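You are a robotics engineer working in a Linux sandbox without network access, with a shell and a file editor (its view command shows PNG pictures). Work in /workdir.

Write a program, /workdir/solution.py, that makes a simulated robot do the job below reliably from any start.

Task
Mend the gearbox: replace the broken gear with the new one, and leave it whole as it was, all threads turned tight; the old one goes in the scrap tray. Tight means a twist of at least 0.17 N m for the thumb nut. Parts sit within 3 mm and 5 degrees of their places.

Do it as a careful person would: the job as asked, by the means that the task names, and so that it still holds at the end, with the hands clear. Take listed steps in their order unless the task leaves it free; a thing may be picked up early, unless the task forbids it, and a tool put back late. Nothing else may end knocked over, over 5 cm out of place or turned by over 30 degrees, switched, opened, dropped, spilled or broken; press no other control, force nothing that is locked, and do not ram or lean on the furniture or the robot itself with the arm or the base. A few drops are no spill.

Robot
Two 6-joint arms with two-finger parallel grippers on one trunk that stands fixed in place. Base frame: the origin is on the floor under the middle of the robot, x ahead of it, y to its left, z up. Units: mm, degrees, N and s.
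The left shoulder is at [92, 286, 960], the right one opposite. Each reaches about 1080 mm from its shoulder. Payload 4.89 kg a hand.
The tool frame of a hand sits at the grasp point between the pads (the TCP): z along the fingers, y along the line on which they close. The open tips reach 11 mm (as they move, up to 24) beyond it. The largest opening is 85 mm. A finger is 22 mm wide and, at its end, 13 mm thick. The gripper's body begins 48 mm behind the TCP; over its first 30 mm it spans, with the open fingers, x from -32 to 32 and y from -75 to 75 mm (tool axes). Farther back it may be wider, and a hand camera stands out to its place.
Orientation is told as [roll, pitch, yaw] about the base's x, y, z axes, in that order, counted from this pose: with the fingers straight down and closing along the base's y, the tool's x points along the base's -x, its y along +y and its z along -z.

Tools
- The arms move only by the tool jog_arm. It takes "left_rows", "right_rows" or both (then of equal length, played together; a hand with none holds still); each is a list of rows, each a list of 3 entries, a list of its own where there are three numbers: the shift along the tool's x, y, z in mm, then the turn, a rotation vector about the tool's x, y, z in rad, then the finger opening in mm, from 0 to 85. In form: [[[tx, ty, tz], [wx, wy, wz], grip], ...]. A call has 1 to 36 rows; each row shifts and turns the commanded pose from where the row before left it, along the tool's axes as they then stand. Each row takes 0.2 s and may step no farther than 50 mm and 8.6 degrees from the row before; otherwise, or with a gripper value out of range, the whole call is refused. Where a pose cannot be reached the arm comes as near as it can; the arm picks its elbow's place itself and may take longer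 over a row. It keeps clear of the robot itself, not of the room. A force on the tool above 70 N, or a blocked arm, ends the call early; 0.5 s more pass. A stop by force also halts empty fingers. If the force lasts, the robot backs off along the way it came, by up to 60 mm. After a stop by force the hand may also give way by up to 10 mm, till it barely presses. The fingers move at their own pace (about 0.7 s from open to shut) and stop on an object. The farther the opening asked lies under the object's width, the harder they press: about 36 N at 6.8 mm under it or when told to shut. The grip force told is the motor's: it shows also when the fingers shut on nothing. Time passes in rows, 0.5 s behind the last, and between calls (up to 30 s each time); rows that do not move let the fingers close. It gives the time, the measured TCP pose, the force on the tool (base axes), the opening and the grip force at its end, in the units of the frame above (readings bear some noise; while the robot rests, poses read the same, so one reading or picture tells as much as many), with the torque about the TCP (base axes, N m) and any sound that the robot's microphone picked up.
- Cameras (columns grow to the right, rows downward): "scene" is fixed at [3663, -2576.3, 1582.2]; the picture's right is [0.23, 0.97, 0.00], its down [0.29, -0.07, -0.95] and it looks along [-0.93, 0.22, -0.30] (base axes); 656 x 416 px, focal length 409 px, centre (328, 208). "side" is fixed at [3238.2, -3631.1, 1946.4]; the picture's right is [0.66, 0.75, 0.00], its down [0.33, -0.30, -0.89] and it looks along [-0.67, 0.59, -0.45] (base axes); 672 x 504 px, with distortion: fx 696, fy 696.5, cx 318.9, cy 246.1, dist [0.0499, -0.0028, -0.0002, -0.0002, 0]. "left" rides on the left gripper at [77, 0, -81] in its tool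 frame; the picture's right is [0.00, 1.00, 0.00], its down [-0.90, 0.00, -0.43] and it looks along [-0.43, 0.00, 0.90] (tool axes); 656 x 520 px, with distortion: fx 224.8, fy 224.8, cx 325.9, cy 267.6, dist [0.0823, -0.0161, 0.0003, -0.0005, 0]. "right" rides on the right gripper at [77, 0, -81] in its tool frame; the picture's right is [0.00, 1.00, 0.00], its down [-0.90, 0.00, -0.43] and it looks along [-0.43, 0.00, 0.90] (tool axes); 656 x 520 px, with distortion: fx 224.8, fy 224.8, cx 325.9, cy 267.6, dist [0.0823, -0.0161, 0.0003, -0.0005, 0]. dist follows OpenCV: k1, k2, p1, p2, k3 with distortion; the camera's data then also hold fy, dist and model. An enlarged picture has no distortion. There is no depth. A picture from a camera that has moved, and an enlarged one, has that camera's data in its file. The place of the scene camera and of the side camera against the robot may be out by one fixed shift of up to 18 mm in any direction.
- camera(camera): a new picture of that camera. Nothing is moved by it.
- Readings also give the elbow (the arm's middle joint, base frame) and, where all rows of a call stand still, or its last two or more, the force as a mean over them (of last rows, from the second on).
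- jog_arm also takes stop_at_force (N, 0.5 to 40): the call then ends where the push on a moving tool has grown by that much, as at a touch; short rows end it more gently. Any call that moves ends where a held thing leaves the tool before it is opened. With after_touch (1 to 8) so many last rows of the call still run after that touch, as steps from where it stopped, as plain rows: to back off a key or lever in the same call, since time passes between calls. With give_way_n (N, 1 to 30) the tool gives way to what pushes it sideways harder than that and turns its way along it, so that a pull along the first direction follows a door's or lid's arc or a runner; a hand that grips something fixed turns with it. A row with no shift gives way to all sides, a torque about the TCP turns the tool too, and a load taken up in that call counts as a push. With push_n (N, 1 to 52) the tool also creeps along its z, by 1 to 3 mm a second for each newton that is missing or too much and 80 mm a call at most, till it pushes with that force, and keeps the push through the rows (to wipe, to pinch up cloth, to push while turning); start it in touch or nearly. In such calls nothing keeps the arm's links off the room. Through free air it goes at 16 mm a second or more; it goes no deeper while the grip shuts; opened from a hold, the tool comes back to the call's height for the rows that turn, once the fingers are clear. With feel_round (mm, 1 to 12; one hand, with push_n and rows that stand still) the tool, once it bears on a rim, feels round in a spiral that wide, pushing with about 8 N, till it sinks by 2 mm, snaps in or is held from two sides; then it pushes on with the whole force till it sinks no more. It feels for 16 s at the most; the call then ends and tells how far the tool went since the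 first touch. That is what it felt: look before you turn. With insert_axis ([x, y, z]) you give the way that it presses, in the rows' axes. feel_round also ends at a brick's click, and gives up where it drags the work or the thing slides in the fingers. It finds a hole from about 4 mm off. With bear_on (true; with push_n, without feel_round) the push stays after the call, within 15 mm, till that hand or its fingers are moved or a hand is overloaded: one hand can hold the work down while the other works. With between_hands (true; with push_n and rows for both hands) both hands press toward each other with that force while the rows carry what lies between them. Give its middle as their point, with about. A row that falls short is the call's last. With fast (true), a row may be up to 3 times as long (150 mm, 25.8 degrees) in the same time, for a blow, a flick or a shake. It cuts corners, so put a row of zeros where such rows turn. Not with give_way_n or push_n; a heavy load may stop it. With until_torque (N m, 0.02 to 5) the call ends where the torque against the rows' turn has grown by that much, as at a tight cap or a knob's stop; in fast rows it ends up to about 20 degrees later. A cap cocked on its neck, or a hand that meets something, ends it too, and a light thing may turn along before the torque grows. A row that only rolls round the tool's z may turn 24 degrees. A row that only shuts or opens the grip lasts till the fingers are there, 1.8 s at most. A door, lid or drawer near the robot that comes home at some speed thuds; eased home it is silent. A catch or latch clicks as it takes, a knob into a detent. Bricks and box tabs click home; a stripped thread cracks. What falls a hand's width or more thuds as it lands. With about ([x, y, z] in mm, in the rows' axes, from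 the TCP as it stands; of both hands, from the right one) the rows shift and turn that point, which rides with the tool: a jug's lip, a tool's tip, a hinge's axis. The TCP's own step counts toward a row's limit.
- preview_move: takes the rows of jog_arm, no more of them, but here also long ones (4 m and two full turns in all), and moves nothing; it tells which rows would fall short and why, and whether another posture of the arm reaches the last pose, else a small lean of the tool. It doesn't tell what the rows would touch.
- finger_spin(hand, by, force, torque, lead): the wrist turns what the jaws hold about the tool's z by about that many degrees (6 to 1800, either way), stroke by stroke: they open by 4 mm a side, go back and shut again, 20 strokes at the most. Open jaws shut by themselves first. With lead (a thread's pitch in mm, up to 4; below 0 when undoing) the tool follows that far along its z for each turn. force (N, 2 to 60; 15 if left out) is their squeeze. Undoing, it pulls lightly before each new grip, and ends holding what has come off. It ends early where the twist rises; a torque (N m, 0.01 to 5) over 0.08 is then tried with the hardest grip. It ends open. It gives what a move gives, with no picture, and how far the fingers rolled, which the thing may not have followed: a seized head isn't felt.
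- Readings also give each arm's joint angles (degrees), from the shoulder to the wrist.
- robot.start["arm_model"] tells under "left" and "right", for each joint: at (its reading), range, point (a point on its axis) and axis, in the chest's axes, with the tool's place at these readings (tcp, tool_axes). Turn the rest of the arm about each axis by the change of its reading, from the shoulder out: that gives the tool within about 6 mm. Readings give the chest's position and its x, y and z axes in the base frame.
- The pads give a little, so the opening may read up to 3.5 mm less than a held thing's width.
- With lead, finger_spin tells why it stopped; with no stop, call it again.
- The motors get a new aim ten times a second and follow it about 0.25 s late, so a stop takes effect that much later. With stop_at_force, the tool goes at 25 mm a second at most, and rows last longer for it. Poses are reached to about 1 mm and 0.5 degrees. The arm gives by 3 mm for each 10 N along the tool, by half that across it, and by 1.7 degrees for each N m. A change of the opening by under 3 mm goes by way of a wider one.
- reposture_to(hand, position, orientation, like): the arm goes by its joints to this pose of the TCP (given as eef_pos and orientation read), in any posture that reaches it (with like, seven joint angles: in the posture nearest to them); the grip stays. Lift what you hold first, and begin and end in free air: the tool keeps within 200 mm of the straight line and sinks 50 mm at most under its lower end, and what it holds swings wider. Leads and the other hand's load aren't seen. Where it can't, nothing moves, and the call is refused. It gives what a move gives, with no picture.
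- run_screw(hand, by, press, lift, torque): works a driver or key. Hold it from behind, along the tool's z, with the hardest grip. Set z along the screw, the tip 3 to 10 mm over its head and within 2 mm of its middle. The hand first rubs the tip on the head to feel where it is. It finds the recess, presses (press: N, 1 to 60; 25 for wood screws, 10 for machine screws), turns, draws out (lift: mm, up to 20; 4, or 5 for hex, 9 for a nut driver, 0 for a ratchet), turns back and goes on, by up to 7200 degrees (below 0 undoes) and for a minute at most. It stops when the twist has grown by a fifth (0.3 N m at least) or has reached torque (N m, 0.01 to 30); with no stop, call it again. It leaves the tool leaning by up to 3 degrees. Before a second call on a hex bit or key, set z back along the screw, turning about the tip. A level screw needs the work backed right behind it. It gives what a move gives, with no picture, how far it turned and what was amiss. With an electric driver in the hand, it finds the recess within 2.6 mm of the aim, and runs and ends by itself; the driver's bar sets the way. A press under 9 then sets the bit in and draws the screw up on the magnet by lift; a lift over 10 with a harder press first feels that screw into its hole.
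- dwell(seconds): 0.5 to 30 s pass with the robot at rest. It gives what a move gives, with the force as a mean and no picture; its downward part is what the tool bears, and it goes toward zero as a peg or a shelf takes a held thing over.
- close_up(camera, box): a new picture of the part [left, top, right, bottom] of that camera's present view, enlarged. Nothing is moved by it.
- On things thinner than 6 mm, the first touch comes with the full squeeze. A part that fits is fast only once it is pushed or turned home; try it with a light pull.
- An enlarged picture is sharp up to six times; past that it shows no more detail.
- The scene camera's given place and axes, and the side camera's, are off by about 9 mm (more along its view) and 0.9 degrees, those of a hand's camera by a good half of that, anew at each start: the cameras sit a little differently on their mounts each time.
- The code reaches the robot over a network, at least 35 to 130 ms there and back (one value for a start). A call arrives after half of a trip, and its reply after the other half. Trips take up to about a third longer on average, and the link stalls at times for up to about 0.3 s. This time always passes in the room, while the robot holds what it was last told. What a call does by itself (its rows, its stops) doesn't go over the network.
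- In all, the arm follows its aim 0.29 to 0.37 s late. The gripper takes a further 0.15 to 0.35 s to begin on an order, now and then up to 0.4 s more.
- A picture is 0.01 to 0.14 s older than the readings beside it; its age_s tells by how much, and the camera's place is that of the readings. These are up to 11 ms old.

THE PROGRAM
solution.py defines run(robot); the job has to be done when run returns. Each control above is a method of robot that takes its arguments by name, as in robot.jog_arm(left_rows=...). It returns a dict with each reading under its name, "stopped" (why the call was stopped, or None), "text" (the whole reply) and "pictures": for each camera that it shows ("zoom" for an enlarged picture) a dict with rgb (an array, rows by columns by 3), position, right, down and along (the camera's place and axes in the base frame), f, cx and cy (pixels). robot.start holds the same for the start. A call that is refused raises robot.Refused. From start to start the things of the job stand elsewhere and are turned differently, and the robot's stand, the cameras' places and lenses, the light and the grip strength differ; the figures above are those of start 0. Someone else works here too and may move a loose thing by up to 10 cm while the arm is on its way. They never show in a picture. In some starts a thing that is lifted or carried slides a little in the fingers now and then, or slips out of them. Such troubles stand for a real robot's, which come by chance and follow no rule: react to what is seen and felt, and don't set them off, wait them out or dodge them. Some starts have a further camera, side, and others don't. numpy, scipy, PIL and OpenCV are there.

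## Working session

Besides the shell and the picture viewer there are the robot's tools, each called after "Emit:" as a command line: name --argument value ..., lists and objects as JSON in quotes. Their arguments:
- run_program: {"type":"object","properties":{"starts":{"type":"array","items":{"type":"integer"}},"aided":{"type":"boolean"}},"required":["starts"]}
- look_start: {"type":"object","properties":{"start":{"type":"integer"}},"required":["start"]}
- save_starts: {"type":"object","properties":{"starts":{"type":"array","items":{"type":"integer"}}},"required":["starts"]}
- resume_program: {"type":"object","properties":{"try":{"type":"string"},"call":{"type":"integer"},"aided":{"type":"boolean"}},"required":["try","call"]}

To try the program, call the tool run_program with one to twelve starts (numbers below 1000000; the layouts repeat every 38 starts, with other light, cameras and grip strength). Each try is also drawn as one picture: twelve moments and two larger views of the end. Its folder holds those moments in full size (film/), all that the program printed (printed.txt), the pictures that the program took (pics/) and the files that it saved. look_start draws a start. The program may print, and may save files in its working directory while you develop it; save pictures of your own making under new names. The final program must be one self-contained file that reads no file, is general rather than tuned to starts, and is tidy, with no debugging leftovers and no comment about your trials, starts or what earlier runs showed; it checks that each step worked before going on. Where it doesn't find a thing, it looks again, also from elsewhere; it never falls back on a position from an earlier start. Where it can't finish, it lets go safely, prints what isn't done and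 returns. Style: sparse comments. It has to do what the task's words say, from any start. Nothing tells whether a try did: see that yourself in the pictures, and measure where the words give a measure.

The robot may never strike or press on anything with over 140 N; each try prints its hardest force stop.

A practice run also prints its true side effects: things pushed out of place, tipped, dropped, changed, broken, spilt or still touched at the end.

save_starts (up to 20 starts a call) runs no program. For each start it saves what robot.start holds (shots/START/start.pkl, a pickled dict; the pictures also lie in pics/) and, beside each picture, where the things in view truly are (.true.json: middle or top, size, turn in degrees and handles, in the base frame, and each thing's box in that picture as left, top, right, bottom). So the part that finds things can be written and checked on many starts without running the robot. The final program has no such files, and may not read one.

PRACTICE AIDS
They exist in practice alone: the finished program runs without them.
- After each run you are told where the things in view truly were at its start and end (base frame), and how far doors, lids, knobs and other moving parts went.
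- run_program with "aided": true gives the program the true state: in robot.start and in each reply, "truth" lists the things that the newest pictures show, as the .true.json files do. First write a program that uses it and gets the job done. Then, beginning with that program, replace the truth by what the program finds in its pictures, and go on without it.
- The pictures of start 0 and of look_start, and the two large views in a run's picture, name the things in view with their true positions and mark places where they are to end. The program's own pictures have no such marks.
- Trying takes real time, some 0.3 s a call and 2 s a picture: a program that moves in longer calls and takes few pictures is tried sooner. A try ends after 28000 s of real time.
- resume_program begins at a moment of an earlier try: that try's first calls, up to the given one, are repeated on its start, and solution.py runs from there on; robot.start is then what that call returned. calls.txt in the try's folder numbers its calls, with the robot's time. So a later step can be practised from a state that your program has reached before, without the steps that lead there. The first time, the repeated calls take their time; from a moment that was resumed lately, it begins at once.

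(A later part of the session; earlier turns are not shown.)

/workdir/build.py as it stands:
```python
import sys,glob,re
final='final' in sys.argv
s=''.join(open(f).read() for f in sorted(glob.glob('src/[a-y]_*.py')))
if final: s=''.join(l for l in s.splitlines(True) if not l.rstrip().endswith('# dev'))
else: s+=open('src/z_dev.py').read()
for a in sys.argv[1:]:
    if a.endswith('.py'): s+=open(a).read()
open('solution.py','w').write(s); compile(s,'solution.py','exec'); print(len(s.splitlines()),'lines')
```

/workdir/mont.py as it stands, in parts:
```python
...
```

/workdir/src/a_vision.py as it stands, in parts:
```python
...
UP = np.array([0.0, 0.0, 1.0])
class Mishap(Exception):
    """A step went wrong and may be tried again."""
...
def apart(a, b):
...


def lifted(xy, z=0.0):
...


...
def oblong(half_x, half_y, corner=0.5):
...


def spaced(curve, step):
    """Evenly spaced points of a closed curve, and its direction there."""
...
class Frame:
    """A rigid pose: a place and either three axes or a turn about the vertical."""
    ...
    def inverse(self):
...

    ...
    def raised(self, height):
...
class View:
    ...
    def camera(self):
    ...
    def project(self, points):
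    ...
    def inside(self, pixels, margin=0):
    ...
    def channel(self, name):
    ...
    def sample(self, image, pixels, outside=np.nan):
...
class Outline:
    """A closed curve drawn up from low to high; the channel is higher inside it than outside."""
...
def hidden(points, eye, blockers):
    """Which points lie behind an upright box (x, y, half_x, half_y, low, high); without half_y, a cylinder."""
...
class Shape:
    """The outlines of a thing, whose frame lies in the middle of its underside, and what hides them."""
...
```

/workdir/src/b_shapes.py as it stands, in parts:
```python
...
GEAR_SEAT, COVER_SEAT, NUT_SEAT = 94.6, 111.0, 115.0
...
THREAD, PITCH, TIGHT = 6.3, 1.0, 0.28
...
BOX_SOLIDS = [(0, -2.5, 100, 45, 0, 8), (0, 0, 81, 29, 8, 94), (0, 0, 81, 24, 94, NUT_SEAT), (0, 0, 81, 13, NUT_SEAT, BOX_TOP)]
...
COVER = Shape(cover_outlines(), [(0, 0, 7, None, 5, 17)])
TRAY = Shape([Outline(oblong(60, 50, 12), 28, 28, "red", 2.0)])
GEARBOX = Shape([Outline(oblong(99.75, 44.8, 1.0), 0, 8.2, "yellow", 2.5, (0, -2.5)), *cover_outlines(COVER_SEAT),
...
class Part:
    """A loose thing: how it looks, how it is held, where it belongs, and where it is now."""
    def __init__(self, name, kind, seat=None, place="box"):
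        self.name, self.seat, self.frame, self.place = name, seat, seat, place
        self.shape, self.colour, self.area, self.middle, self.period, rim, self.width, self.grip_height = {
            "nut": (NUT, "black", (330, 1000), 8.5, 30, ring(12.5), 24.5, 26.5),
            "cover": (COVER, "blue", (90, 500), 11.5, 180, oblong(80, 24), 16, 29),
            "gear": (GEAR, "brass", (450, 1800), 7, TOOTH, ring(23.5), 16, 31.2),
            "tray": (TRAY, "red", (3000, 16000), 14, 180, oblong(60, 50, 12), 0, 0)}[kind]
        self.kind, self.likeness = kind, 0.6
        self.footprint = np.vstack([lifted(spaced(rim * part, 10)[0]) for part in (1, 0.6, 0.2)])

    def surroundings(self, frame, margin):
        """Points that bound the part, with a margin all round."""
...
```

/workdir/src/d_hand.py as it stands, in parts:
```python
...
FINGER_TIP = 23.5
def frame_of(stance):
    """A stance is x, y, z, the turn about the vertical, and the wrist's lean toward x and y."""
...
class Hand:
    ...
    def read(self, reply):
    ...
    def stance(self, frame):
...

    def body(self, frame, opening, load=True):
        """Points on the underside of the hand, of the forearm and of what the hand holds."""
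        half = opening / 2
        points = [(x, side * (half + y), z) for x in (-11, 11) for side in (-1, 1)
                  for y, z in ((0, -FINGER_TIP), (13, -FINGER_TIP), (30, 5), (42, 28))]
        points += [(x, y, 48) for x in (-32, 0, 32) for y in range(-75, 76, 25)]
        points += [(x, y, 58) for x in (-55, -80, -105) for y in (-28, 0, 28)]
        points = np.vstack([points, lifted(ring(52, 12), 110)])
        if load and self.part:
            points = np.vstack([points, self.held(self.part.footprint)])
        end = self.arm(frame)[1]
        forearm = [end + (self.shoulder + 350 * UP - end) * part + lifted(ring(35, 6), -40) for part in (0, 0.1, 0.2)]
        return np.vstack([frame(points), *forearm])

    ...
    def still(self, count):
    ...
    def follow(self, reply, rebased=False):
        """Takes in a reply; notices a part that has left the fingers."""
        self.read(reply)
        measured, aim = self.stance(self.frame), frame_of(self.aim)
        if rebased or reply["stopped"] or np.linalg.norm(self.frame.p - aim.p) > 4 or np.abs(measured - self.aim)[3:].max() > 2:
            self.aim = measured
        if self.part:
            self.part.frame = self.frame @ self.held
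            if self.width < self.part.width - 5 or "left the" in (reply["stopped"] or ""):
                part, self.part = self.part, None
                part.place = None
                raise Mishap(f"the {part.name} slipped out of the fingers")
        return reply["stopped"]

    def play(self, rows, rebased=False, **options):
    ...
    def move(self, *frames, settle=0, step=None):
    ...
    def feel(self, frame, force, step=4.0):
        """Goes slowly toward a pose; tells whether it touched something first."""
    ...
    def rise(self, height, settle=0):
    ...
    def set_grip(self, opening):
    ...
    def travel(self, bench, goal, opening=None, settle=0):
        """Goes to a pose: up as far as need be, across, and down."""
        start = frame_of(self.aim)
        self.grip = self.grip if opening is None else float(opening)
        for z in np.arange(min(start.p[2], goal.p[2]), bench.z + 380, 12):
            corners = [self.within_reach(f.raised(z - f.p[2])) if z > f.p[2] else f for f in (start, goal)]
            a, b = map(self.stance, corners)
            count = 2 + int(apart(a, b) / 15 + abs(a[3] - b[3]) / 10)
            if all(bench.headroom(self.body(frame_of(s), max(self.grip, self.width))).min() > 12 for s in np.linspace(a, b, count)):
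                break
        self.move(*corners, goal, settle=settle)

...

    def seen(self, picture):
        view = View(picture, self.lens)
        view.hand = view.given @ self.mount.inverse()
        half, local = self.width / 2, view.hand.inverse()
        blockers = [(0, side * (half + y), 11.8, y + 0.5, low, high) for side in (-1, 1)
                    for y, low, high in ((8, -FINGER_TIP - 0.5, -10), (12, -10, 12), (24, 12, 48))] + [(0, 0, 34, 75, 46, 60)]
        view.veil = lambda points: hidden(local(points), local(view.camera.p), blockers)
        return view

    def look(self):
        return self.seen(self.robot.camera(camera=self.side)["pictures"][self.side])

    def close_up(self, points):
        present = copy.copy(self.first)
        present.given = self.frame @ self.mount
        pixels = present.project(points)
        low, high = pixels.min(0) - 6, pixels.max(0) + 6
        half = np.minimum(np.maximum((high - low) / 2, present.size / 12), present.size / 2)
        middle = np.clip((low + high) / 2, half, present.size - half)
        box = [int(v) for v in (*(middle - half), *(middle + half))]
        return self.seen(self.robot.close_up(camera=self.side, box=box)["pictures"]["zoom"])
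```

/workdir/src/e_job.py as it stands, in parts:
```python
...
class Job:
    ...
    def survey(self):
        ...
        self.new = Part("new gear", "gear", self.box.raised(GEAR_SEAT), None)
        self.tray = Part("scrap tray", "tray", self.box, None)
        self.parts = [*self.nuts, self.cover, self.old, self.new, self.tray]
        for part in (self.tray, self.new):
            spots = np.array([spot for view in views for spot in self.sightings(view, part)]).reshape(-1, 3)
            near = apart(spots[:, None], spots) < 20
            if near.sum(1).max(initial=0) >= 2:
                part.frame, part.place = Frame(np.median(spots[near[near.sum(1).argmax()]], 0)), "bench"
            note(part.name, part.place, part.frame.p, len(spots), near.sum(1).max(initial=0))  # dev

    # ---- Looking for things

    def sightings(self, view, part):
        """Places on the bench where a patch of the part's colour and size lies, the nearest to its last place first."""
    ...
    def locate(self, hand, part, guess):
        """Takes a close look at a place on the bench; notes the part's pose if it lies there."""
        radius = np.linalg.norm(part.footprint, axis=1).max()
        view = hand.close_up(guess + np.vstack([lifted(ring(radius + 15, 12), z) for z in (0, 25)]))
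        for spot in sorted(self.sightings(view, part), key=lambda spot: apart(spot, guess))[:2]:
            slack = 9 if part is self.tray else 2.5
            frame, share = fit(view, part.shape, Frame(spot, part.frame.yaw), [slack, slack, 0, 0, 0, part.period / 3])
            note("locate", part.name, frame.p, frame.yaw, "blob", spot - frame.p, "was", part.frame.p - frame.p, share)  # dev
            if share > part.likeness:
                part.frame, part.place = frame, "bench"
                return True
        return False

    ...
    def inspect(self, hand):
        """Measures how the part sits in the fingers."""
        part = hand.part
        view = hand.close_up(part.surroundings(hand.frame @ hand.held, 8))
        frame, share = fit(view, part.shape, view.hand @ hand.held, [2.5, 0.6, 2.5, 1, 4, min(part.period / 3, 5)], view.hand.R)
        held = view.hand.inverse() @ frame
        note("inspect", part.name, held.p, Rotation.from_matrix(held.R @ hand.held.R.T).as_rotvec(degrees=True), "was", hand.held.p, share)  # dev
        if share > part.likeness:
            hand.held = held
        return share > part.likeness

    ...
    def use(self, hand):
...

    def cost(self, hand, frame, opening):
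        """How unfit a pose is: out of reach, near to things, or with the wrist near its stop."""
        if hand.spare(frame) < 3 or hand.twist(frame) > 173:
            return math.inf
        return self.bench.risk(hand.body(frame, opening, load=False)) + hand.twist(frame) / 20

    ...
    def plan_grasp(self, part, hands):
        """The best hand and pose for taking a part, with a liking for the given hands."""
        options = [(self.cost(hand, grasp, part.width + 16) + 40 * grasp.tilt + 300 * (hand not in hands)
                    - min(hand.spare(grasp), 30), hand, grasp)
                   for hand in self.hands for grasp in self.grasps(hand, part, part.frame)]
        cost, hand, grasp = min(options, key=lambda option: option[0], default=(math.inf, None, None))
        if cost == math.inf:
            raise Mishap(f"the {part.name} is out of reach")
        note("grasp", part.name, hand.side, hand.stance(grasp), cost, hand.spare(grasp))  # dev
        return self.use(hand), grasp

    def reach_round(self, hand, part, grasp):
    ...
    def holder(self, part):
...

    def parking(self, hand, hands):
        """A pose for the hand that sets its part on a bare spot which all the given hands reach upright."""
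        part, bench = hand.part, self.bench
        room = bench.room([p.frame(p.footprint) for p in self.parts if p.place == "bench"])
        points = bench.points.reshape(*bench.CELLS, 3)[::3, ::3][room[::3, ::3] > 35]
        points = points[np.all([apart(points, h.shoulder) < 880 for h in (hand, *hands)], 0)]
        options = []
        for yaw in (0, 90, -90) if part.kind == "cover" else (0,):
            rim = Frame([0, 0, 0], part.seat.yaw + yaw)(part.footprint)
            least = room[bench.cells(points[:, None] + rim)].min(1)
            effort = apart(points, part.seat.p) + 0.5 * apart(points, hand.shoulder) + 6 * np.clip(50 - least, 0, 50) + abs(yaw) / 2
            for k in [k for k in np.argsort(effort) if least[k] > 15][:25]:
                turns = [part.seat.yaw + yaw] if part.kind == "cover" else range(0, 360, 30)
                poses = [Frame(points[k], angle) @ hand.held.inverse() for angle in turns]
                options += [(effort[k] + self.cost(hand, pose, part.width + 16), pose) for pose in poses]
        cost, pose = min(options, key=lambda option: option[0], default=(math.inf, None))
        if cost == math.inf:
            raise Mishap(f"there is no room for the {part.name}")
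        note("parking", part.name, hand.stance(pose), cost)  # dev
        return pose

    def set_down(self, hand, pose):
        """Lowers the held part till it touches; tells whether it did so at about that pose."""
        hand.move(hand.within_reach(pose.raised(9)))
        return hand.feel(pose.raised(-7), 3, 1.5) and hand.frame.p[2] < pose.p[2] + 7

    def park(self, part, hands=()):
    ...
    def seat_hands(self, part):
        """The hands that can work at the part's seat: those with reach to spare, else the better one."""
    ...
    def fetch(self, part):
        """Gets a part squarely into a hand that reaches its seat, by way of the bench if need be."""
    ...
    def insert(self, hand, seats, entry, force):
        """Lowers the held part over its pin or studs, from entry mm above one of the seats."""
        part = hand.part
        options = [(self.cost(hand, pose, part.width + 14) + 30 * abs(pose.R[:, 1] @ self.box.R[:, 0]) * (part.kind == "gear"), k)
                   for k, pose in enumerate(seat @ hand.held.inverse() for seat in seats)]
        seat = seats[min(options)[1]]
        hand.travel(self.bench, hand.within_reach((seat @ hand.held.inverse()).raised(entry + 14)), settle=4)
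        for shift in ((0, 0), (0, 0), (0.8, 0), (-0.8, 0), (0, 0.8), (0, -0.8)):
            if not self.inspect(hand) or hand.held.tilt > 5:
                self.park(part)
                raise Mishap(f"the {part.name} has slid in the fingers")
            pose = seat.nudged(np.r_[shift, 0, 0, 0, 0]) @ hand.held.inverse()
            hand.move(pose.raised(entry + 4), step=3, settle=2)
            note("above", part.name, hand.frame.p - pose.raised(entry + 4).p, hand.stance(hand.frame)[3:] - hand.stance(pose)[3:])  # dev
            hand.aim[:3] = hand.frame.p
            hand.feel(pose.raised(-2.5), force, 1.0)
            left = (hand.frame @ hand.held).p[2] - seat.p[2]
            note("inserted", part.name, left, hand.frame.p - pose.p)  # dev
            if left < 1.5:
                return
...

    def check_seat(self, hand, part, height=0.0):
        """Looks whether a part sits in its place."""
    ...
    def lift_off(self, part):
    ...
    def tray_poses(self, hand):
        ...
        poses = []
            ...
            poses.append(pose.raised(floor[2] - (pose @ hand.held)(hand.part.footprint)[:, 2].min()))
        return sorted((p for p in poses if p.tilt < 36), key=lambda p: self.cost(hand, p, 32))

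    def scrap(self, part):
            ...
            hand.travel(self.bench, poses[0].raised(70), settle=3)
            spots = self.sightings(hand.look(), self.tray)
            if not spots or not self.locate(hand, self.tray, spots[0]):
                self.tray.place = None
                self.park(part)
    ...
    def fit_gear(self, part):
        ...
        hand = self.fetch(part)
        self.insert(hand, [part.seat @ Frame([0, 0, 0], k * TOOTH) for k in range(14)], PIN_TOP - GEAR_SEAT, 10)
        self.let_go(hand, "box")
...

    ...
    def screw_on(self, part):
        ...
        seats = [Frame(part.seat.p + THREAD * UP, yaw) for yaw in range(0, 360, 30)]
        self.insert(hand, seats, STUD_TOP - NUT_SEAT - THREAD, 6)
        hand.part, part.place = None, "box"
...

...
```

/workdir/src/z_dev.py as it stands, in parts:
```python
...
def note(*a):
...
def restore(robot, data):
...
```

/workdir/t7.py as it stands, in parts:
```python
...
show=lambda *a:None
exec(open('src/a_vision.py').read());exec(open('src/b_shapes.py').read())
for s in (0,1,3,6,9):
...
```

```bash
cd /workdir; cat > lg.py <<'EOF'
import sys,re
run=sys.argv[1]; lo=int(sys.argv[2]) if len(sys.argv)>2 else 0; hi=int(sys.argv[3]) if len(sys.argv)>3 else 10**9
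mode=sys.argv[4] if len(sys.argv)>4 else 'n'
for l in open(f'runs/{run}/log.txt'):
    m=re.match(r'\[(\d+)\]',l); k=int(m.group(1)) if m else lo
    if not lo<=k<=hi: continue
    call=l.split(']',1)[-1].startswith('    ')
    if call and ('close_up' in l or ' camera ' in l): continue
    if call and mode=='n' and not ('finger_spin' in l or "['" in l): continue
    l=re.sub(r'\s+',' ',l).replace("'",'').replace('_rows','').replace('jog_arm ','').replace('stop_at_force','saf')
    if mode!='f': l=re.sub(r' M\[[^\]]*\]','',l)
    print(l[:420])
EOF
python lg.py 011_start6 33
```

```text
[33] box [ 839.56 -150.51 739.39] -90.03 10 [array([-4.32, -2.47, 5.16, -0.13, 0.16, 0.07]), array([ 1.89, -0.45, 6.94, 0.59, -0.07, -0.24])] 
[33] scrap tray bench [874.36 142.67 739.39] 7 6 
[33] new gear bench [ 726.22 -127.14 739.39] 23 8 
[33] === STEP 0 
[33] grasp thumb nut right [839.6 -82.51 880.89 74.97 0. 0. ] 38.03 60.38 
[37] 144.40 finger_spin {hand: right, by: -1800, lead: -1.0, force: 20} r [839.7, -82.6, 883.4] [-0.7, 0.1, 164.9] F[-0.1, -1.4, 0.2] w37.1 g0.0 [fingers rolled: -810.0, strokes: 6] 
[38] 208.80 finger_spin {hand: right, by: -1800, lead: -1.0, force: 20} r [840.3, -82.3, 885.6] [0.4, -0.4, 165.5] F[0.1, -0.8, -0.5] w35.7 g0.1 [fingers rolled: -720.0, strokes: 5] 
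[39] 270.10 finger_spin {hand: right, by: -1800, lead: -1.0, force: 20} r [840.1, -82.4, 893.3] [-0.2, -0.6, 165.6] F[0.3, 0.2, 0.0] w24.5 g41.5 [fingers rolled: -720.0, strokes: 5, stopped: it has come off its thread and is still held] 
[42] parking thumb nut [730.08 -44.95 765.89 -60. -0.13 0.62] 518.44 
[45] inspect thumb nut [ -0.75 -0.4 -27.07] [ 0.23 -1.83 -16.32] was [ -0.28 0. -26.5 ] 0.94 
[50] === STEP 1 
[50] grasp thumb nut right [ 839.52 -218.51 880.89 89.97 0. 0. ] 17.59 104.23 
[54] 364.50 finger_spin {hand: right, by: -1800, lead: -1.0, force: 20} r [839.9, -218.7, 884.0] [-1.0, -0.3, 159.5] F[0.4, 0.2, -0.1] w37.0 g0.1 [fingers rolled: -790.0, strokes: 5] 
[55] 429.20 finger_spin {hand: right, by: -1800, lead: -1.0, force: 20} r [839.9, -218.4, 886.0] [0.2, -0.6, 160.0] F[-0.2, -0.6, 0.0] w37.0 g0.1 [fingers rolled: -720.0, strokes: 5] 
[56] 489.70 finger_spin {hand: right, by: -1800, lead: -1.0, force: 20} r [839.9, -218.0, 893.0] [0.8, -0.3, 160.0] F[-1.3, -0.5, -0.4] w24.3 g42.3 [fingers rolled: -720.0, strokes: 5, stopped: it has come off its thread and is still held] 
[59] parking thumb nut [ 730. -240.37 765.78 0. -0.3 -0.8 ] 471.73 
[61] inspect thumb nut [ -0.94 -0.52 -26.92] [ 0.31 -1.36 1.13] was [ -0.14 0. -26.4 ] 0.90 
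[62] spot is taken 
[62] parking thumb nut [ 776.13 -314.04 766.3 28.89 0. 0. ] 486.00 
[64] inspect thumb nut [ -0.94 -0.51 -26.92] [0.02 0. 0.01] was [ -0.94 -0.52 -26.92] 0.92 
[69] === STEP 2 
[69] grasp cover right [ 839.56 -150.51 879.39 -0.03 0. 0. ] 166.04 85.12 
[75] parking cover [ 715.84 -450. 768.8 -0.2 0.2 -0. ] 652.91 
[77] inspect cover [ -0.68 -0.44 -29.3 ] [ 0.11 0.61 -0.04] was [ -0.74 0. -29.42] 1.00 
[78] spot is taken 
[78] parking cover [730.47 105.5 768.7 -0.15 -0. 0. ] 705.07 
[79] 531.60 {right: 23} r [723.4, -143.0, 843.1] [-0.3, 0.4, -0.1] F[-0.4, -0.4, -0.2] w0.0 g30.6 [stopped in row 13 (right hand): the held thing left the tool; the commanded pose is now the measured one] 
[79] MISHAP the cover slipped out of the fingers 
[84] locate cover [ 719.64 -230.57 739.39] -88.90 blob [ 1.52 -0.63 0. ] was [ 2.87 86.98 74.42] 0.98 
[84] === STEP 3 
[84] grasp broken gear right [ 839.56 -150.51 865.19 89.97 0. 0. ] 177.78 88.12 
[94] locate scrap tray [876.26 140.19 739.39] 77.53 blob [-8.93 16.99 0. ] was [-1.9 2.48 0. ] 0.68 
[99] === STEP 4 
[101] pinion [ 0.05 0.06 -0.4 ] 0.06 0.86 
[101] pinion [-0.01 -0.18 -0.51] 0.08 0.91 
[101] grasp new gear right [ 726.22 -127.14 770.59 14.97 0. 0. ] 168.87 199.46 
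[103] locate new gear [ 726.67 -108.7 739.39] -9.31 blob [-1.68 -0.8 0. ] was [ -0.45 -18.44 0. ] 0.94 
[103] grasp new gear right [ 726.67 -108.7 770.59 -45.03 0. 0. ] 129.87 191.32 
[105] locate new gear [ 726.63 -108.7 739.39] -9.27 blob [-1.19 1.14 0. ] was [0.04 0. 0. ] 0.93 
[112] inspect new gear [ -1.83 -0.48 -30.58] [-0.12 -0.09 -0.07] was [ -1.09 0. -31.32] 0.82 
[113] above new gear [ 1.54 -0.74 -0.76] [ 0.11 0.15 -0.16] 
[114] inserted new gear 0.84 [ 0.54 -0.44 0.84] 
[117] seat new gear [-0.22 -0.55 1.14] 0.18 0.10 0.93 
[117] === STEP 5 
[117] grasp cover right [ 719.64 -230.57 768.39 1.1 0. 0. ] -29.82 241.69 
[119] locate cover [ 719.8 -231.03 739.39] -88.91 blob [ 2.21 -0.06 0. ] was [-0.16 0.46 0. ] 1.00 
[125] inspect cover [ 1.85 -0.48 -29.34] [ 0.18 -0. 0.36] was [ 1.33 0. -28.91] 0.93 
[126] above cover [-1.17 0.63 -0.35] [-0.04 0.3 -0.3 ] 
[127] inserted cover -0.04 [ 0.43 0.43 -0.05] 
[130] seat cover [ 0.32 0.64 -0.15] 0.24 0.02 0.98 
[130] === STEP 6 
[130] grasp thumb nut right [729.57 -44.83 765.89 -45.03 0. 0. ] -13.03 159.53 
[132] locate thumb nut [729.51 -45.18 739.39] -76.14 blob [-0.21 0.17 0. ] was [0.05 0.35 0. ] 0.97 
[138] inspect thumb nut [ -1.35 -0.54 -25.55] [-1. -0.88 0.32] was [ -0.82 0. -25.81] 0.92 
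[139] above thumb nut [-0.59 0.02 0.06] [ 0.28 -0.38 0.24] 
[140] inserted thumb nut 0.26 [-0.49 -0.18 0.26] 
[141] 727.90 finger_spin {hand: right, by: 1800, lead: 1.0, force: 15, torque: 0.28} r [840.4, -82.1, 883.9] [0.1, -0.1, -139.0] F[0.4, 0.6, -0.3] w37.3 g0.0 [fingers rolled: 1070.0, strokes: 7] 
[142] 792.50 finger_spin {hand: right, by: 1800, lead: 1.0, force: 15, torque: 0.28} r [840.2, -82.0, 881.0] [0.1, -0.1, -138.9] F[0.0, 0.5, -0.1] w37.3 g0.0 [fingers rolled: 900.0, strokes: 6] 
[143] 827.50 finger_spin {hand: right, by: 1800, lead: 1.0, force: 15, torque: 0.28} r [840.4, -82.1, 880.6] [-0.2, -0.6, 1.8] F[-0.4, 0.9, 0.0] w37.3 g0.1 [fingers rolled: 203.0, strokes: 4, stopped: the twist at the wrist rose to the torque asked for] 
[145] seat thumb nut [-0.4 -0.32 0.55] 0.57 11.67 0.95 
[145] === STEP 7 
[145] grasp thumb nut right [ 776.04 -315.04 765.89 29.97 0. 0. ] -16.53 203.94 
[147] locate thumb nut [ 775.91 -315.02 739.39] 30.29 blob [-0.19 -0.09 0. ] was [ 0.14 -0.02 0. ] 0.99 
[153] inspect thumb nut [ -0.05 -0.32 -26. ] [ 0.91 -0.81 -0.03] was [ 0.13 0. -26.41] 0.91 
[154] above thumb nut [ 0.57 -0.16 -0.39] [0.06 0.1 0.1 ] 
[155] inserted thumb nut 4.11 [ 0.37 -0.26 4.11] 
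[157] inspect thumb nut [ 0.08 -0.34 -26.11] [-0.05 -0.16 0.03] was [ -0.05 -0.32 -26. ] 0.90 
[158] above thumb nut [-0.43 0.3 0.59] [ 0.08 0.2 -0. ] 
[159] inserted thumb nut 4.20 [-0.03 -0.3 4.19] 
[161] inspect thumb nut [ 0.02 -0.36 -26.09] [-0.1 0.23 -0.14] was [ 0.08 -0.34 -26.11] 0.91 
[162] above thumb nut [-1.06 0.44 -0.2 ] [-0.17 0.5 -0.3 ] 
[163] inserted thumb nut 5.42 [0.34 0.34 5.4 ] 
[165] inspect thumb nut [ 0.03 -0.38 -26.11] [-0.15 0.04 -0.1 ] was [ 0.02 -0.36 -26.09] 0.90 
[166] above thumb nut [-0.9 0.17 -0.53] [ 0.22 0.1 -0.1 ] 
[167] inserted thumb nut 0.40 [ 1. -0.13 0.37] 
[168] 936.60 finger_spin {hand: right, by: 1800, lead: 1.0, force: 15, torque: 0.28} r [840.1, -218.2, 883.8] [-0.2, 0.0, -150.5] F[-0.5, -0.6, -0.4] w37.1 g0.0 [fingers rolled: 1140.0, strokes: 7] 
[169] 999.40 finger_spin {hand: right, by: 1800, lead: 1.0, force: 15, torque: 0.28} r [839.8, -218.2, 882.3] [0.5, 0.6, -150.7] F[0.9, 0.1, -0.1] w37.1 g0.1 [fingers rolled: 900.0, strokes: 6] 
[170] 1025.30 finger_spin {hand: right, by: 1800, lead: 1.0, force: 15, torque: 0.28} r [839.5, -218.4, 881.6] [0.5, 0.0, -63.0] F[0.4, -0.5, -0.4] w37.1 g0.0 [fingers rolled: 129.0, strokes: 3, stopped: the twist at the wrist rose to the torque asked for] 
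[172] seat thumb nut [-0.25 0.17 0.86] 0.66 8.85 0.96 
```

```bash
cd /workdir && ls runs/011_start6/*.jpg | xargs -n1 basename | tr '\n' ' '; ls runs/011_start6/pics | grep right.png | tr '\n' ' '; python mont.py v/a.png 3 0.8 runs/011_start6/fit_{094,101,112,125,138,145}*.jpg runs/011_start6/map.png $(ls runs/011_start6/pics/*right.png | sed -n 7p)
```

```text
fit_045_021.jpg fit_061_022.jpg fit_064_023.jpg fit_077_024.jpg fit_084_025.jpg fit_094_026.jpg fit_101_027.jpg fit_101_028.jpg fit_103_029.jpg fit_105_030.jpg fit_112_031.jpg fit_117_032.jpg fit_119_033.jpg fit_125_034.jpg fit_130_035.jpg fit_132_036.jpg fit_138_037.jpg fit_145_038.jpg fit_147_039.jpg fit_153_040.jpg fit_157_041.jpg fit_161_042.jpg fit_165_043.jpg fit_172_044.jpg masks.jpg 000_right.png 003_right.png 029_right.png 033_right.png 039_right.png 057_right.png 078_right.png 081_right.png 095_right.png 100_right.png 111_right.png 
```

View /workdir/v/a.png

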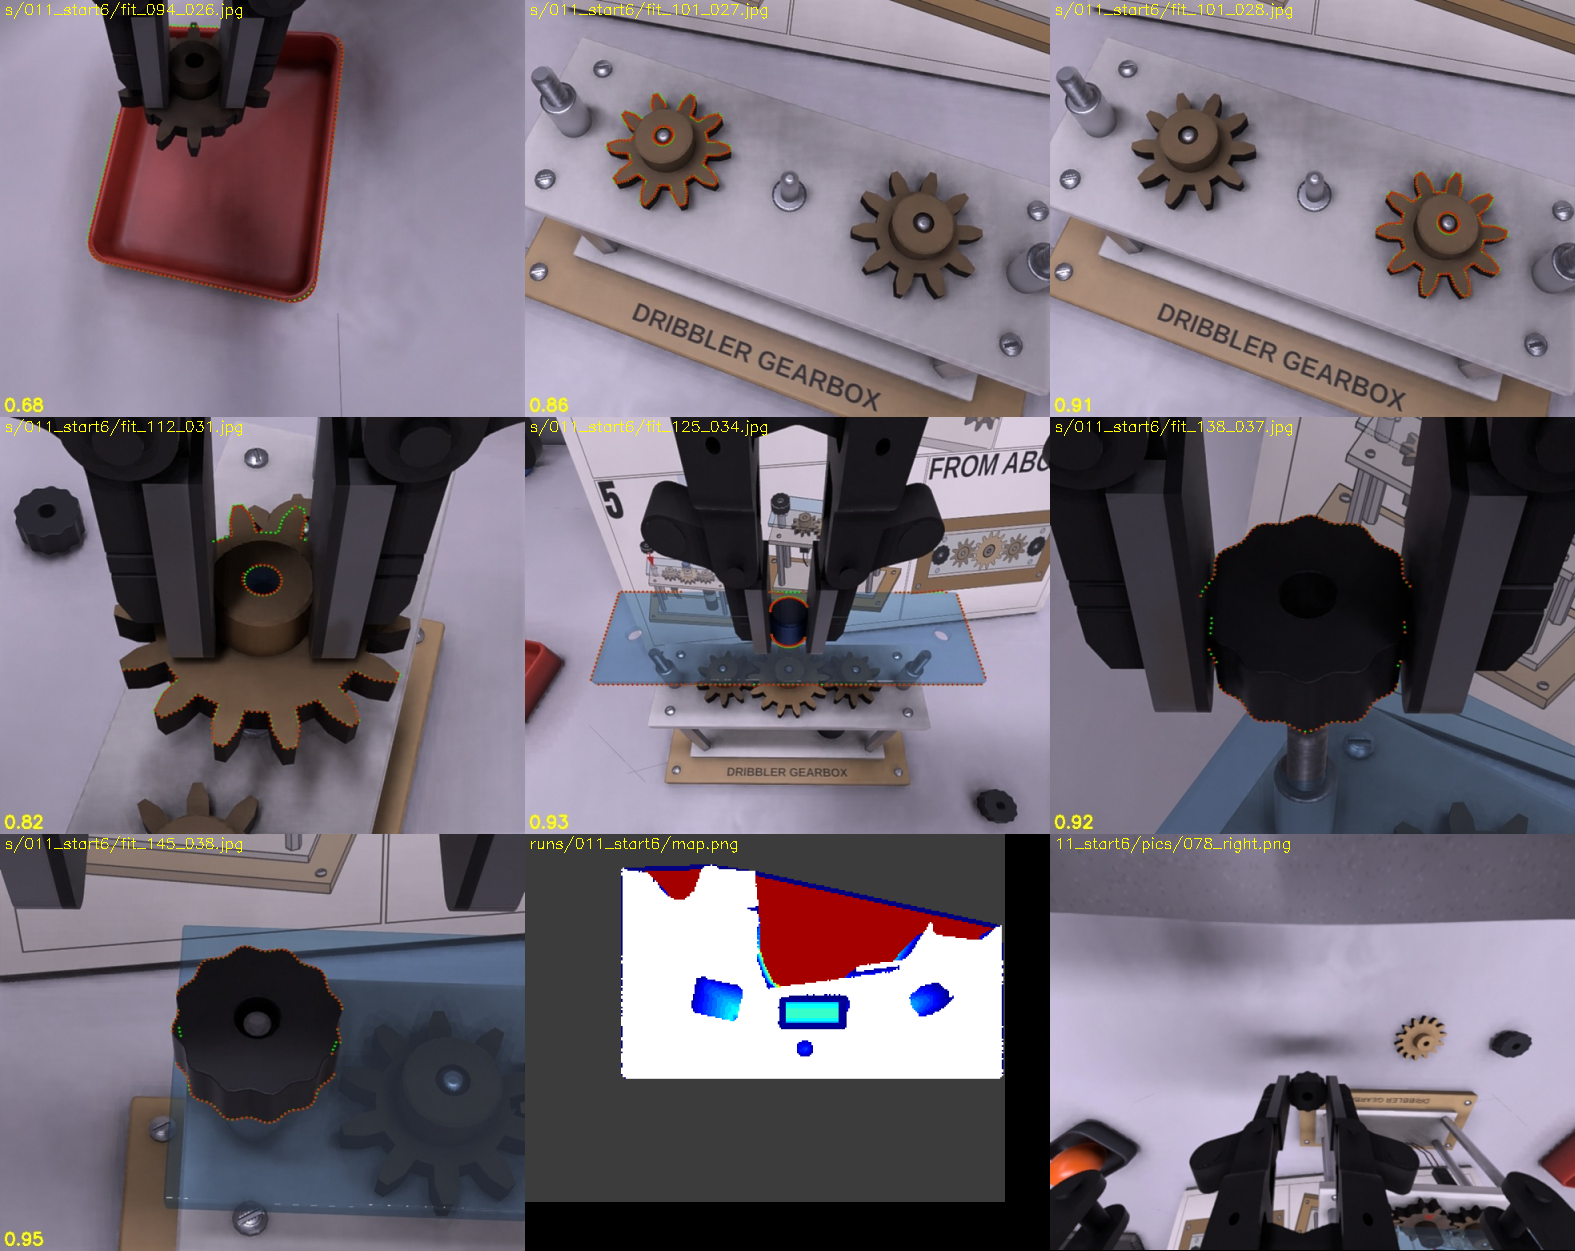

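```bash
cd /workdir && cat > x1.py <<'EOF'


def _run(robot):
    job, k = restore(robot, open('/workdir/runs/011_start6/state7.pkl','rb').read())
    hand = job.hands[1]; part = job.nuts[1]
    job.fetch(part)
    seat = Frame(part.seat.p + THREAD * UP, 30)
    hand.travel(job.bench, (seat @ hand.held.inverse()).raised(19), settle=4)
    job.inspect(hand)
    pose = seat @ hand.held.inverse()
    for mode, dx, dy in (('f15',0,0),('f15',-0.8,0),('f15',0,1.0),('f15',-1.5,0),('round',-1.5,0),('round',0,2.5),('give',-1.3,0),('give',0,1.5)):
        q = Frame(pose.p + [dx,dy,0], pose.R)
        hand.move(q.raised(9), step=3, settle=2); hand.aim[:3] = hand.frame.p
        if mode == 'f15': hand.feel(q.raised(-2.5), 15, 1.0)
        else:
            hand.feel(q.raised(-2.5), 3, 1.0)
            note('touch', hand.frame.p - pose.p)
            if mode == 'round': hand.play(hand.still(6), True, push_n=8, feel_round=3)
            else: hand.play(hand.still(10), True, push_n=8, give_way_n=1)
        note('RESULT', mode, dx, dy, hand.frame.p - pose.p, hand.force)
        hand.move(pose.raised(19), step=4, settle=2)
    job.inspect(hand)
    job.park(part)
    n = job.nuts[0]
    g = Frame(n.seat.p + 26.5 * UP, 60)
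    hand.travel(job.bench, g.raised(35), 38); job.reach_round(hand, n, g)
    hand.set_grip(0)
    for a in range(1, 13):
        hand.move(Frame(g.p, 60 - 2.5 * a), settle=3)
    hand.set_grip(38); hand.rise(50, settle=4); n.frame = Frame(n.seat.p, -168); job.check_seat(hand, n)
EOF
python build.py x1.py; grep -n "^14[45] " runs/011_start6/calls.txt
```

```text
1250 lines
144:144 830.0 s jog_arm
145:145 830.2 s close_up
```

Emit:
resume_program --try "011_start6" --call 145

```text
start 6: the program ran to its end; ended at 797 s after 63 calls; force stops 0; side effects: none; picture: runs/012_start6/film.png
truly, at the start (base frame, mm): small gear middle [840.0, -114.0, 842.0], turned -72.0 degrees; small gear middle [840.0, -187.0, 842.0], turned -72.0 degrees; new gear middle [727.0, -127.0, 747.0], turned -101.0 degrees; gear cover middle [840.0, -150.0, 860.0], turned -90.0 degrees; thumb nut middle [840.0, -82.0, 862.0], turned -90.0 degrees; thumb nut middle [840.0, -218.0, 862.0], turned -90.0 degrees; broken gear middle [840.0, -150.0, 842.0], turned -90.0 degrees; scrap top [877.0, 141.0, 744.0], turned -102.0 degrees; orange ball middle [877.0, -505.0, 765.0], turned -153.0 degrees; ball dish middle [877.0, -505.0, 749.0], turned -57.0 degrees
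truly, at the end (base frame, mm): small gear middle [840.0, -114.0, 842.0], turned -73.0 degrees; small gear middle [840.0, -187.0, 842.0], turned -72.0 degrees; new gear middle [736.0, -105.0, 747.0], turned -105.0 degrees; gear cover middle [714.0, -161.0, 749.0], turned -37.0 degrees; thumb nut middle [732.0, -44.0, 746.0], turned 134.0 degrees; thumb nut middle [792.0, -312.0, 746.0], turned -119.0 degrees; broken gear middle [840.0, -150.0, 842.0], turned -88.0 degrees; scrap top [877.0, 141.0, 744.0], turned -102.0 degrees; leaflet middle [1041.0, -204.0, 873.0], turned -82.0 degrees; scrap tray middle [877.0, 141.0, 754.0], turned -102.0 degrees
```

```bash
cd /workdir && cat > src/c_bench.py <<'EOF'


# ---- The bench

def bare_pixels(view, seeds):
    """The plain, uncoloured patches of a picture that hold many of the seeds, points on the bench."""
    slope = 0
    for name in ("light", "yellow"):
        smooth = cv2.GaussianBlur(view.channel(name), (0, 0), 0.7)
        slope = np.maximum(slope, np.hypot(*np.gradient(smooth)))
    plain = (slope < 0.022) & (np.abs(view.channel("yellow")) < 0.16) & (np.abs(view.channel("red")) < 0.13)
    labels, _ = ndimage.label(ndimage.binary_erosion(plain & (view.channel("dark") < 0.9), iterations=3, border_value=1))
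    pixels = view.project(seeds)
    x, y = np.round(pixels[view.inside(pixels)]).astype(int).T
    names, counts = np.unique(labels[y, x][labels[y, x] > 0], return_counts=True)
    return ndimage.binary_dilation(np.isin(labels, names[counts >= 0.12 * counts.sum()]), iterations=4).astype(np.float32)


class Bench:
    """A map of the bench top: where it is bare, and how high things may stand on it."""
    CELL, CORNER, CELLS, TALLEST = 5.0, np.array([250.0, -750.0]), (230, 300), 290
    MARGINS = (0, 10, 20, 35)

    def __init__(self, box, views):
        self.z = box.p[2]
        self.points = lifted(np.indices(self.CELLS).reshape(2, -1).T * self.CELL + self.CORNER, self.z).reshape(*self.CELLS, 3)
        seeds = box(lifted(spaced(oblong(140, 85, 40), 8)[0]))
        masks = [bare_pixels(view, seeds) for view in views]
        self.masks = masks  # dev
        heights = np.full(self.CELLS, float(self.TALLEST))
        for height in range(0, self.TALLEST, 10):
            unknown = heights == self.TALLEST
            votes = sum(view.sample(mask, view.project(self.points[unknown] + height * UP), 0) > 0.5
                        for view, mask in zip(views, masks))
            heights[unknown] = np.where(votes >= 2, height, self.TALLEST)
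        labels, _ = ndimage.label(heights == 0)
        self.bare = labels == np.argmax(np.bincount(labels.ravel())[1:]) + 1
        outline = cv2.convexHull(np.argwhere(self.bare)[:, ::-1].astype(np.int32))
        self.top = cv2.fillConvexPoly(np.zeros(self.CELLS, np.uint8), outline, 1) > 0
        self.edge = ndimage.distance_transform_edt(self.top) * self.CELL
        tall = ((heights == self.TALLEST) & (self.edge > 15)).astype(np.uint8)
        tall = cv2.morphologyEx(tall, cv2.MORPH_CLOSE, self.disc(45)) > 0
        heights *= self.edge > 15
        heights[tall] = self.TALLEST
        # The tall thing behind the work, the leaflet, leans away from it.
        for depth in range(120, 0, -5):
            heights[tall & ~tall[self.cells(self.points - depth * box.R[:, 1])]] = 30 + 2.1 * depth
        local = box.inverse()(self.points)[..., :2]
        heights[(np.abs(local) < (108, 55)).all(-1)] = 0
        for x, y, half_x, half_y, _, high in BOX_SOLIDS:
            heights[(np.abs(local - (x, y)) < (half_x + 2, half_y + 2)).all(-1)] = high
        self.fixed = heights
        self.furnish([])

    def disc(self, radius):
        return cv2.getStructuringElement(cv2.MORPH_ELLIPSE, (2 * round(radius / self.CELL) + 1,) * 2)

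    def cells(self, points):
        cells = np.round((np.asarray(points)[..., :2] - self.CORNER) / self.CELL).astype(int)
        return tuple(np.moveaxis(np.clip(cells, 0, np.array(self.CELLS) - 1), -1, 0))

    def forget(self, point, radius):
        """Takes a loose thing out of the map."""
        self.fixed[(apart(self.points, point) < radius) & (self.fixed < 60)] = 0

    def furnish(self, parts):
        """Brings the loose parts into the map as they lie now."""
        heights, free = self.fixed.copy(), self.bare.copy()
        for part in parts:
            cells = self.cells(part.frame(part.footprint))
            heights[cells], free[cells] = np.maximum(heights[cells], 2 * part.middle), False
        self.heights = [cv2.dilate(heights, self.disc(margin)) for margin in self.MARGINS]
        self.room = ndimage.distance_transform_edt(free) * self.CELL

    def headroom(self, points, level=2):
        return points[..., 2] - self.z - self.heights[level][self.cells(points)]

    def risk(self, points):
        """A measure of how near to something the points of a hand come."""
        return sum(np.clip(3 - self.headroom(points, level), 0, 30).sum() / 3 ** level for level in range(len(self.MARGINS)))

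    def confirm_bare(self, view, points):
        """Checks a patch of the bench in a new picture, and notes it if something lies there now."""
        points = points[~view.veil(points)]
        yellow, red, dark = (view.sample(view.channel(name), view.project(points), 0) for name in ("yellow", "red", "dark"))
        taken = points[(np.abs(yellow) > 0.25) | (red > 0.3) | (dark > 1.15)]
        if len(taken) <= 2:
            return True
        self.bare[self.cells(taken)] = False
        return False
EOF
python - <<'EOF'
s=open('src/d_hand.py').read()
s=s.replace('''    def body(self, frame, opening, load=True):
        """Points on the underside of the hand, of the forearm and of what the hand holds."""
        half = opening / 2
        points = [(x, side * (half + y), z) for x in (-11, 11) for side in (-1, 1)
                  for y, z in ((0, -FINGER_TIP), (13, -FINGER_TIP), (30, 5), (42, 28))]
''','''    def body(self, frame, opening=None, load=False):
        """Points on the underside of the hand and the forearm; also of the fingers, if their opening is given."""
        points = [(x, side * (opening / 2 + y), z) for x in (-11, 11) for side in (-1, 1)
                  for y, z in ((0, -FINGER_TIP), (13, -FINGER_TIP), (30, 5), (42, 28)) if opening]
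''').replace("self.body(frame_of(s), max(self.grip, self.width))","self.body(frame_of(s), max(self.grip, self.width), True)")
s=s.replace('''        view.veil = lambda points: hidden(local(points), local(view.camera.p), blockers)
        return view

    def look(self):
        return self.seen(self.robot.camera(camera=self.side)["pictures"][self.side])

    def close_up(self, points):
''','''        if self.part and not at_load:
            rim = self.held(self.part.footprint)
            blockers.append((*self.held.p[:2], *(np.ptp(rim[:, :2], axis=0) / 2 + 4), rim[:, 2].min() - 2, rim[:, 2].max() + 15))
        view.veil = lambda points: hidden(local(points), local(view.camera.p), blockers)
        return view

    def look(self):
        return self.seen(self.robot.camera(camera=self.side)["pictures"][self.side])

    def close_up(self, points, at_load=False):
''').replace('def seen(self, picture):','def seen(self, picture, at_load=False):').replace('box=box)["pictures"]["zoom"])','box=box)["pictures"]["zoom"], at_load)')
s=s.replace('"left the" in','"left the tool" in')
open('src/d_hand.py','w').write(s)

s=open('src/b_shapes.py').read()
s=s.replace('TRAY = Shape([Outline(oblong(60, 50, 12), 28, 28, "red", 2.0)])','TRAY = Shape([Outline(oblong(59.5, 49.5, 12), 22, 27, "red", 2.0)])')
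s=s.replace("lifted(spaced(rim * part, 10)[0]) for part in (1, 0.6, 0.2)","lifted(spaced(rim * part, 6)[0]) for part in (1, 0.7, 0.4, 0.15)")
open('src/b_shapes.py','w').write(s)

s=open('src/e_job.py').read()
s=s.replace('view = hand.close_up(part.surroundings(hand.frame @ hand.held, 8))','view = hand.close_up(part.surroundings(hand.frame @ hand.held, 8), at_load=True)')
s=s.replace('''            note(part.name, part.place, part.frame.p, len(spots), near.sum(1).max(initial=0))  # dev
''','''            note(part.name, part.place, part.frame.p, len(spots), near.sum(1).max(initial=0))  # dev
        if self.new.place:
            self.bench.forget(self.new.frame.p, 40)
''')
s=s.replace('''    def cost(self, hand, frame, opening):''','''    def refresh(self, but=None):
        self.bench.furnish([part for part in self.parts if part.place == "bench" and part is not but])

    def cost(self, hand, frame, opening=None):''').replace("hand.body(frame, opening, load=False)","hand.body(frame, opening)")
s=s.replace('''        options = [(self.cost(hand, grasp, part.width + 16) + 40''','''        self.refresh(part)
        options = [(self.cost(hand, grasp, part.place != "box" and part.width + 16) + 40''')
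i=s.index('    def parking(');j=s.index('    def set_down(')
s=s[:i]+'''    def spots(self, part, hands):
        """Bare places for a part that all the given hands reach upright, each with the effort it takes, the best first."""
        bench = self.bench
        points = bench.points[::3, ::3][bench.room[::3, ::3] > 25]
        points = points[np.all([np.abs(apart(points, hand.shoulder) - 640) < 245 for hand in hands], 0)]
        spots = []
        for yaw in (0, 90, -90) if part.kind == "cover" else (0,):
            rim = bench.cells(points[:, None] + Frame([0, 0, 0], part.seat.yaw + yaw)(part.footprint))
            room, edge = bench.room[rim].min(1), bench.edge[rim].min(1)
            effort = (apart(points, part.seat.p) + 0.3 * apart(points, hands[0].shoulder) + abs(yaw) / 3
                      + 4 * np.clip(40 - room, 0, 40) + 1.5 * np.clip(100 - edge, 0, 100))
            spots += [(effort[k], Frame(points[k], part.seat.yaw + yaw)) for k in np.flatnonzero(room >= 10)]
        return sorted(spots, key=lambda spot: spot[0])

    def parking(self, hand, hands):
        """A pose for the hand that sets its part down, leaving room for the cover if that is still to come."""
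        part, others = hand.part, [p for p in self.parts if p.place == "bench"]
        self.bench.furnish(others)
        if self.cover.place == "box":
            for _, spot in self.spots(self.cover, self.seat_hands(self.cover)[:1])[:1]:
                self.bench.furnish(others + [Part("room", "cover", spot)])
        options = [(effort + self.cost(hand, pose, part.width + 16), pose)
                   for effort, spot in self.spots(part, [hand, *hands])[:40]
                   for yaw in range(0, 360, 360 if part.kind == "cover" else 30)
                   for pose in [spot @ Frame([0, 0, 0], yaw) @ hand.held.inverse()]]
        cost, pose = min(options, key=lambda option: option[0], default=(math.inf, None))
        if cost == math.inf:
            raise Mishap(f"there is no room for the {part.name}")
        note("parking", part.name, hand.stance(pose), cost)  # dev
        return pose

'''+s[j:]
s=s.replace("self.cost(hand, pose, part.width + 14) + 30 *","self.cost(hand, pose) + 30 *").replace("self.cost(hand, p, 32)","self.cost(hand, p)")
s=s.replace('''        for spot in sorted(self.sightings(view, part), key=lambda spot: apart(spot, guess))[:2]:
''','''        for spot in sorted(self.sightings(view, part), key=lambda spot: apart(spot, guess))[:2] + [guess] * (part is self.tray):
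''').replace("slack = 9 if part is self.tray","slack = 12 if part is self.tray")
s=s.replace('''            spots = self.sightings(hand.look(), self.tray)
            if not spots or not self.locate(hand, self.tray, spots[0]):
''','''            if not (self.locate(hand, self.tray, planned)
                    or any(self.locate(hand, self.tray, spot) for spot in self.sightings(hand.look(), self.tray)[:2])):
''')
s=s.replace("PIN_TOP - GEAR_SEAT, 10)","PIN_TOP - GEAR_SEAT, 12)").replace("STUD_TOP - NUT_SEAT - THREAD, 6)","STUD_TOP - NUT_SEAT - THREAD, 12)")
open('src/e_job.py','w').write(s)
EOF
cat > x1.py <<'EOF'


def _run(robot):
    job = Job(robot); job.survey()
    def twist(n, sign, count):
        hand = job.use(job.seat_hands(n)[0])
        g = Frame(n.seat.p + 26.5 * UP, 0)
        hand.travel(job.bench, g.raised(35), 38); job.reach_round(hand, n, g)
        hand.set_grip(0)
        for a in range(1, count):
            hand.move(Frame(g.p, sign * 3 * a), settle=3)
        hand.set_grip(38); hand.rise(50, settle=4); job.check_seat(hand, n)
    part = job.nuts[1]
    note('LOOSEN'); twist(part, 1, 8)
    job.lift_off(part); hand = job.holder(part)
    seat = Frame(part.seat.p + THREAD * UP, hand.frame.yaw - 60 + hand.held.yaw)
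    hand.travel(job.bench, (seat @ hand.held.inverse()).raised(19), settle=4)
    job.inspect(hand)
    pose = seat @ hand.held.inverse()
    for mode, dx, dy in (('f15',0,0),('f15',-0.8,0),('f15',0,1.0),('f15',-1.5,0),('round',-1.5,0),('round',0,2.5),('give',-1.3,0),('give',0,1.5)):
        q = Frame(pose.p + [dx,dy,0], pose.R)
        hand.move(q.raised(9), step=3, settle=2); hand.aim[:3] = hand.frame.p
        if mode == 'f15': hand.feel(q.raised(-2.5), 15, 1.0)
        else:
            hand.feel(q.raised(-2.5), 3, 1.0)
            note('touch', hand.frame.p - pose.p)
            if mode == 'round': hand.play(hand.still(6), True, push_n=8, feel_round=3)
            else: hand.play(hand.still(10), True, push_n=8, give_way_n=1)
        note('RESULT', mode, dx, dy, hand.frame.p - pose.p, hand.force)
        hand.move(pose.raised(19), step=4, settle=2)
    job.screw_on(part)
    note('TIGHTEN'); twist(part, -1, 12)
EOF
python build.py x1.py
```

```text
1282 lines
```

Emit:
run_program --starts '[7]'

```text
start 7: the program ran to its end; ended at 588 s after 115 calls; force stops 0; side effects: none; picture: runs/013_start7/film.png
truly, at the start (base frame, mm): small gear middle [790.0, 36.0, 842.0], turned -72.0 degrees; small gear middle [790.0, -37.0, 842.0], turned -72.0 degrees; new gear middle [752.0, -170.0, 747.0], turned -177.0 degrees; gear cover middle [790.0, 0.0, 860.0], turned -90.0 degrees; thumb nut middle [790.0, 68.0, 862.0], turned -90.0 degrees; thumb nut middle [790.0, -68.0, 862.0], turned -90.0 degrees; broken gear middle [790.0, 0.0, 842.0], turned -90.0 degrees; scrap top [747.0, 183.0, 744.0], turned -91.0 degrees; scrap tray middle [747.0, 183.0, 754.0], turned -91.0 degrees; orange ball middle [747.0, -378.0, 765.0], turned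 169.0 degrees; ball dish middle [747.0, -378.0, 749.0], turned -94.0 degrees
truly, at the end (base frame, mm): small gear middle [790.0, 36.0, 842.0], turned -72.0 degrees; small gear middle [790.0, -37.0, 842.0], turned -72.0 degrees; new gear middle [752.0, -170.0, 747.0], turned -177.0 degrees; gear cover middle [790.0, 0.0, 860.0], turned -90.0 degrees; thumb nut middle [790.0, 68.0, 862.0], turned -90.0 degrees; thumb nut middle [790.0, -68.0, 862.0], turned -93.0 degrees; broken gear middle [790.0, 0.0, 842.0], turned -90.0 degrees; scrap top [747.0, 183.0, 744.0], turned -91.0 degrees; leaflet middle [1024.0, -121.0, 873.0], turned -89.0 degrees; scrap tray middle [747.0, 183.0, 754.0], turned -91.0 degrees; orange ball middle [747.0, -378.0, 765.0], turned 169.0 degrees; ball dish middle [747.0, -378.0, 749.0], turned -94.0 degrees
```

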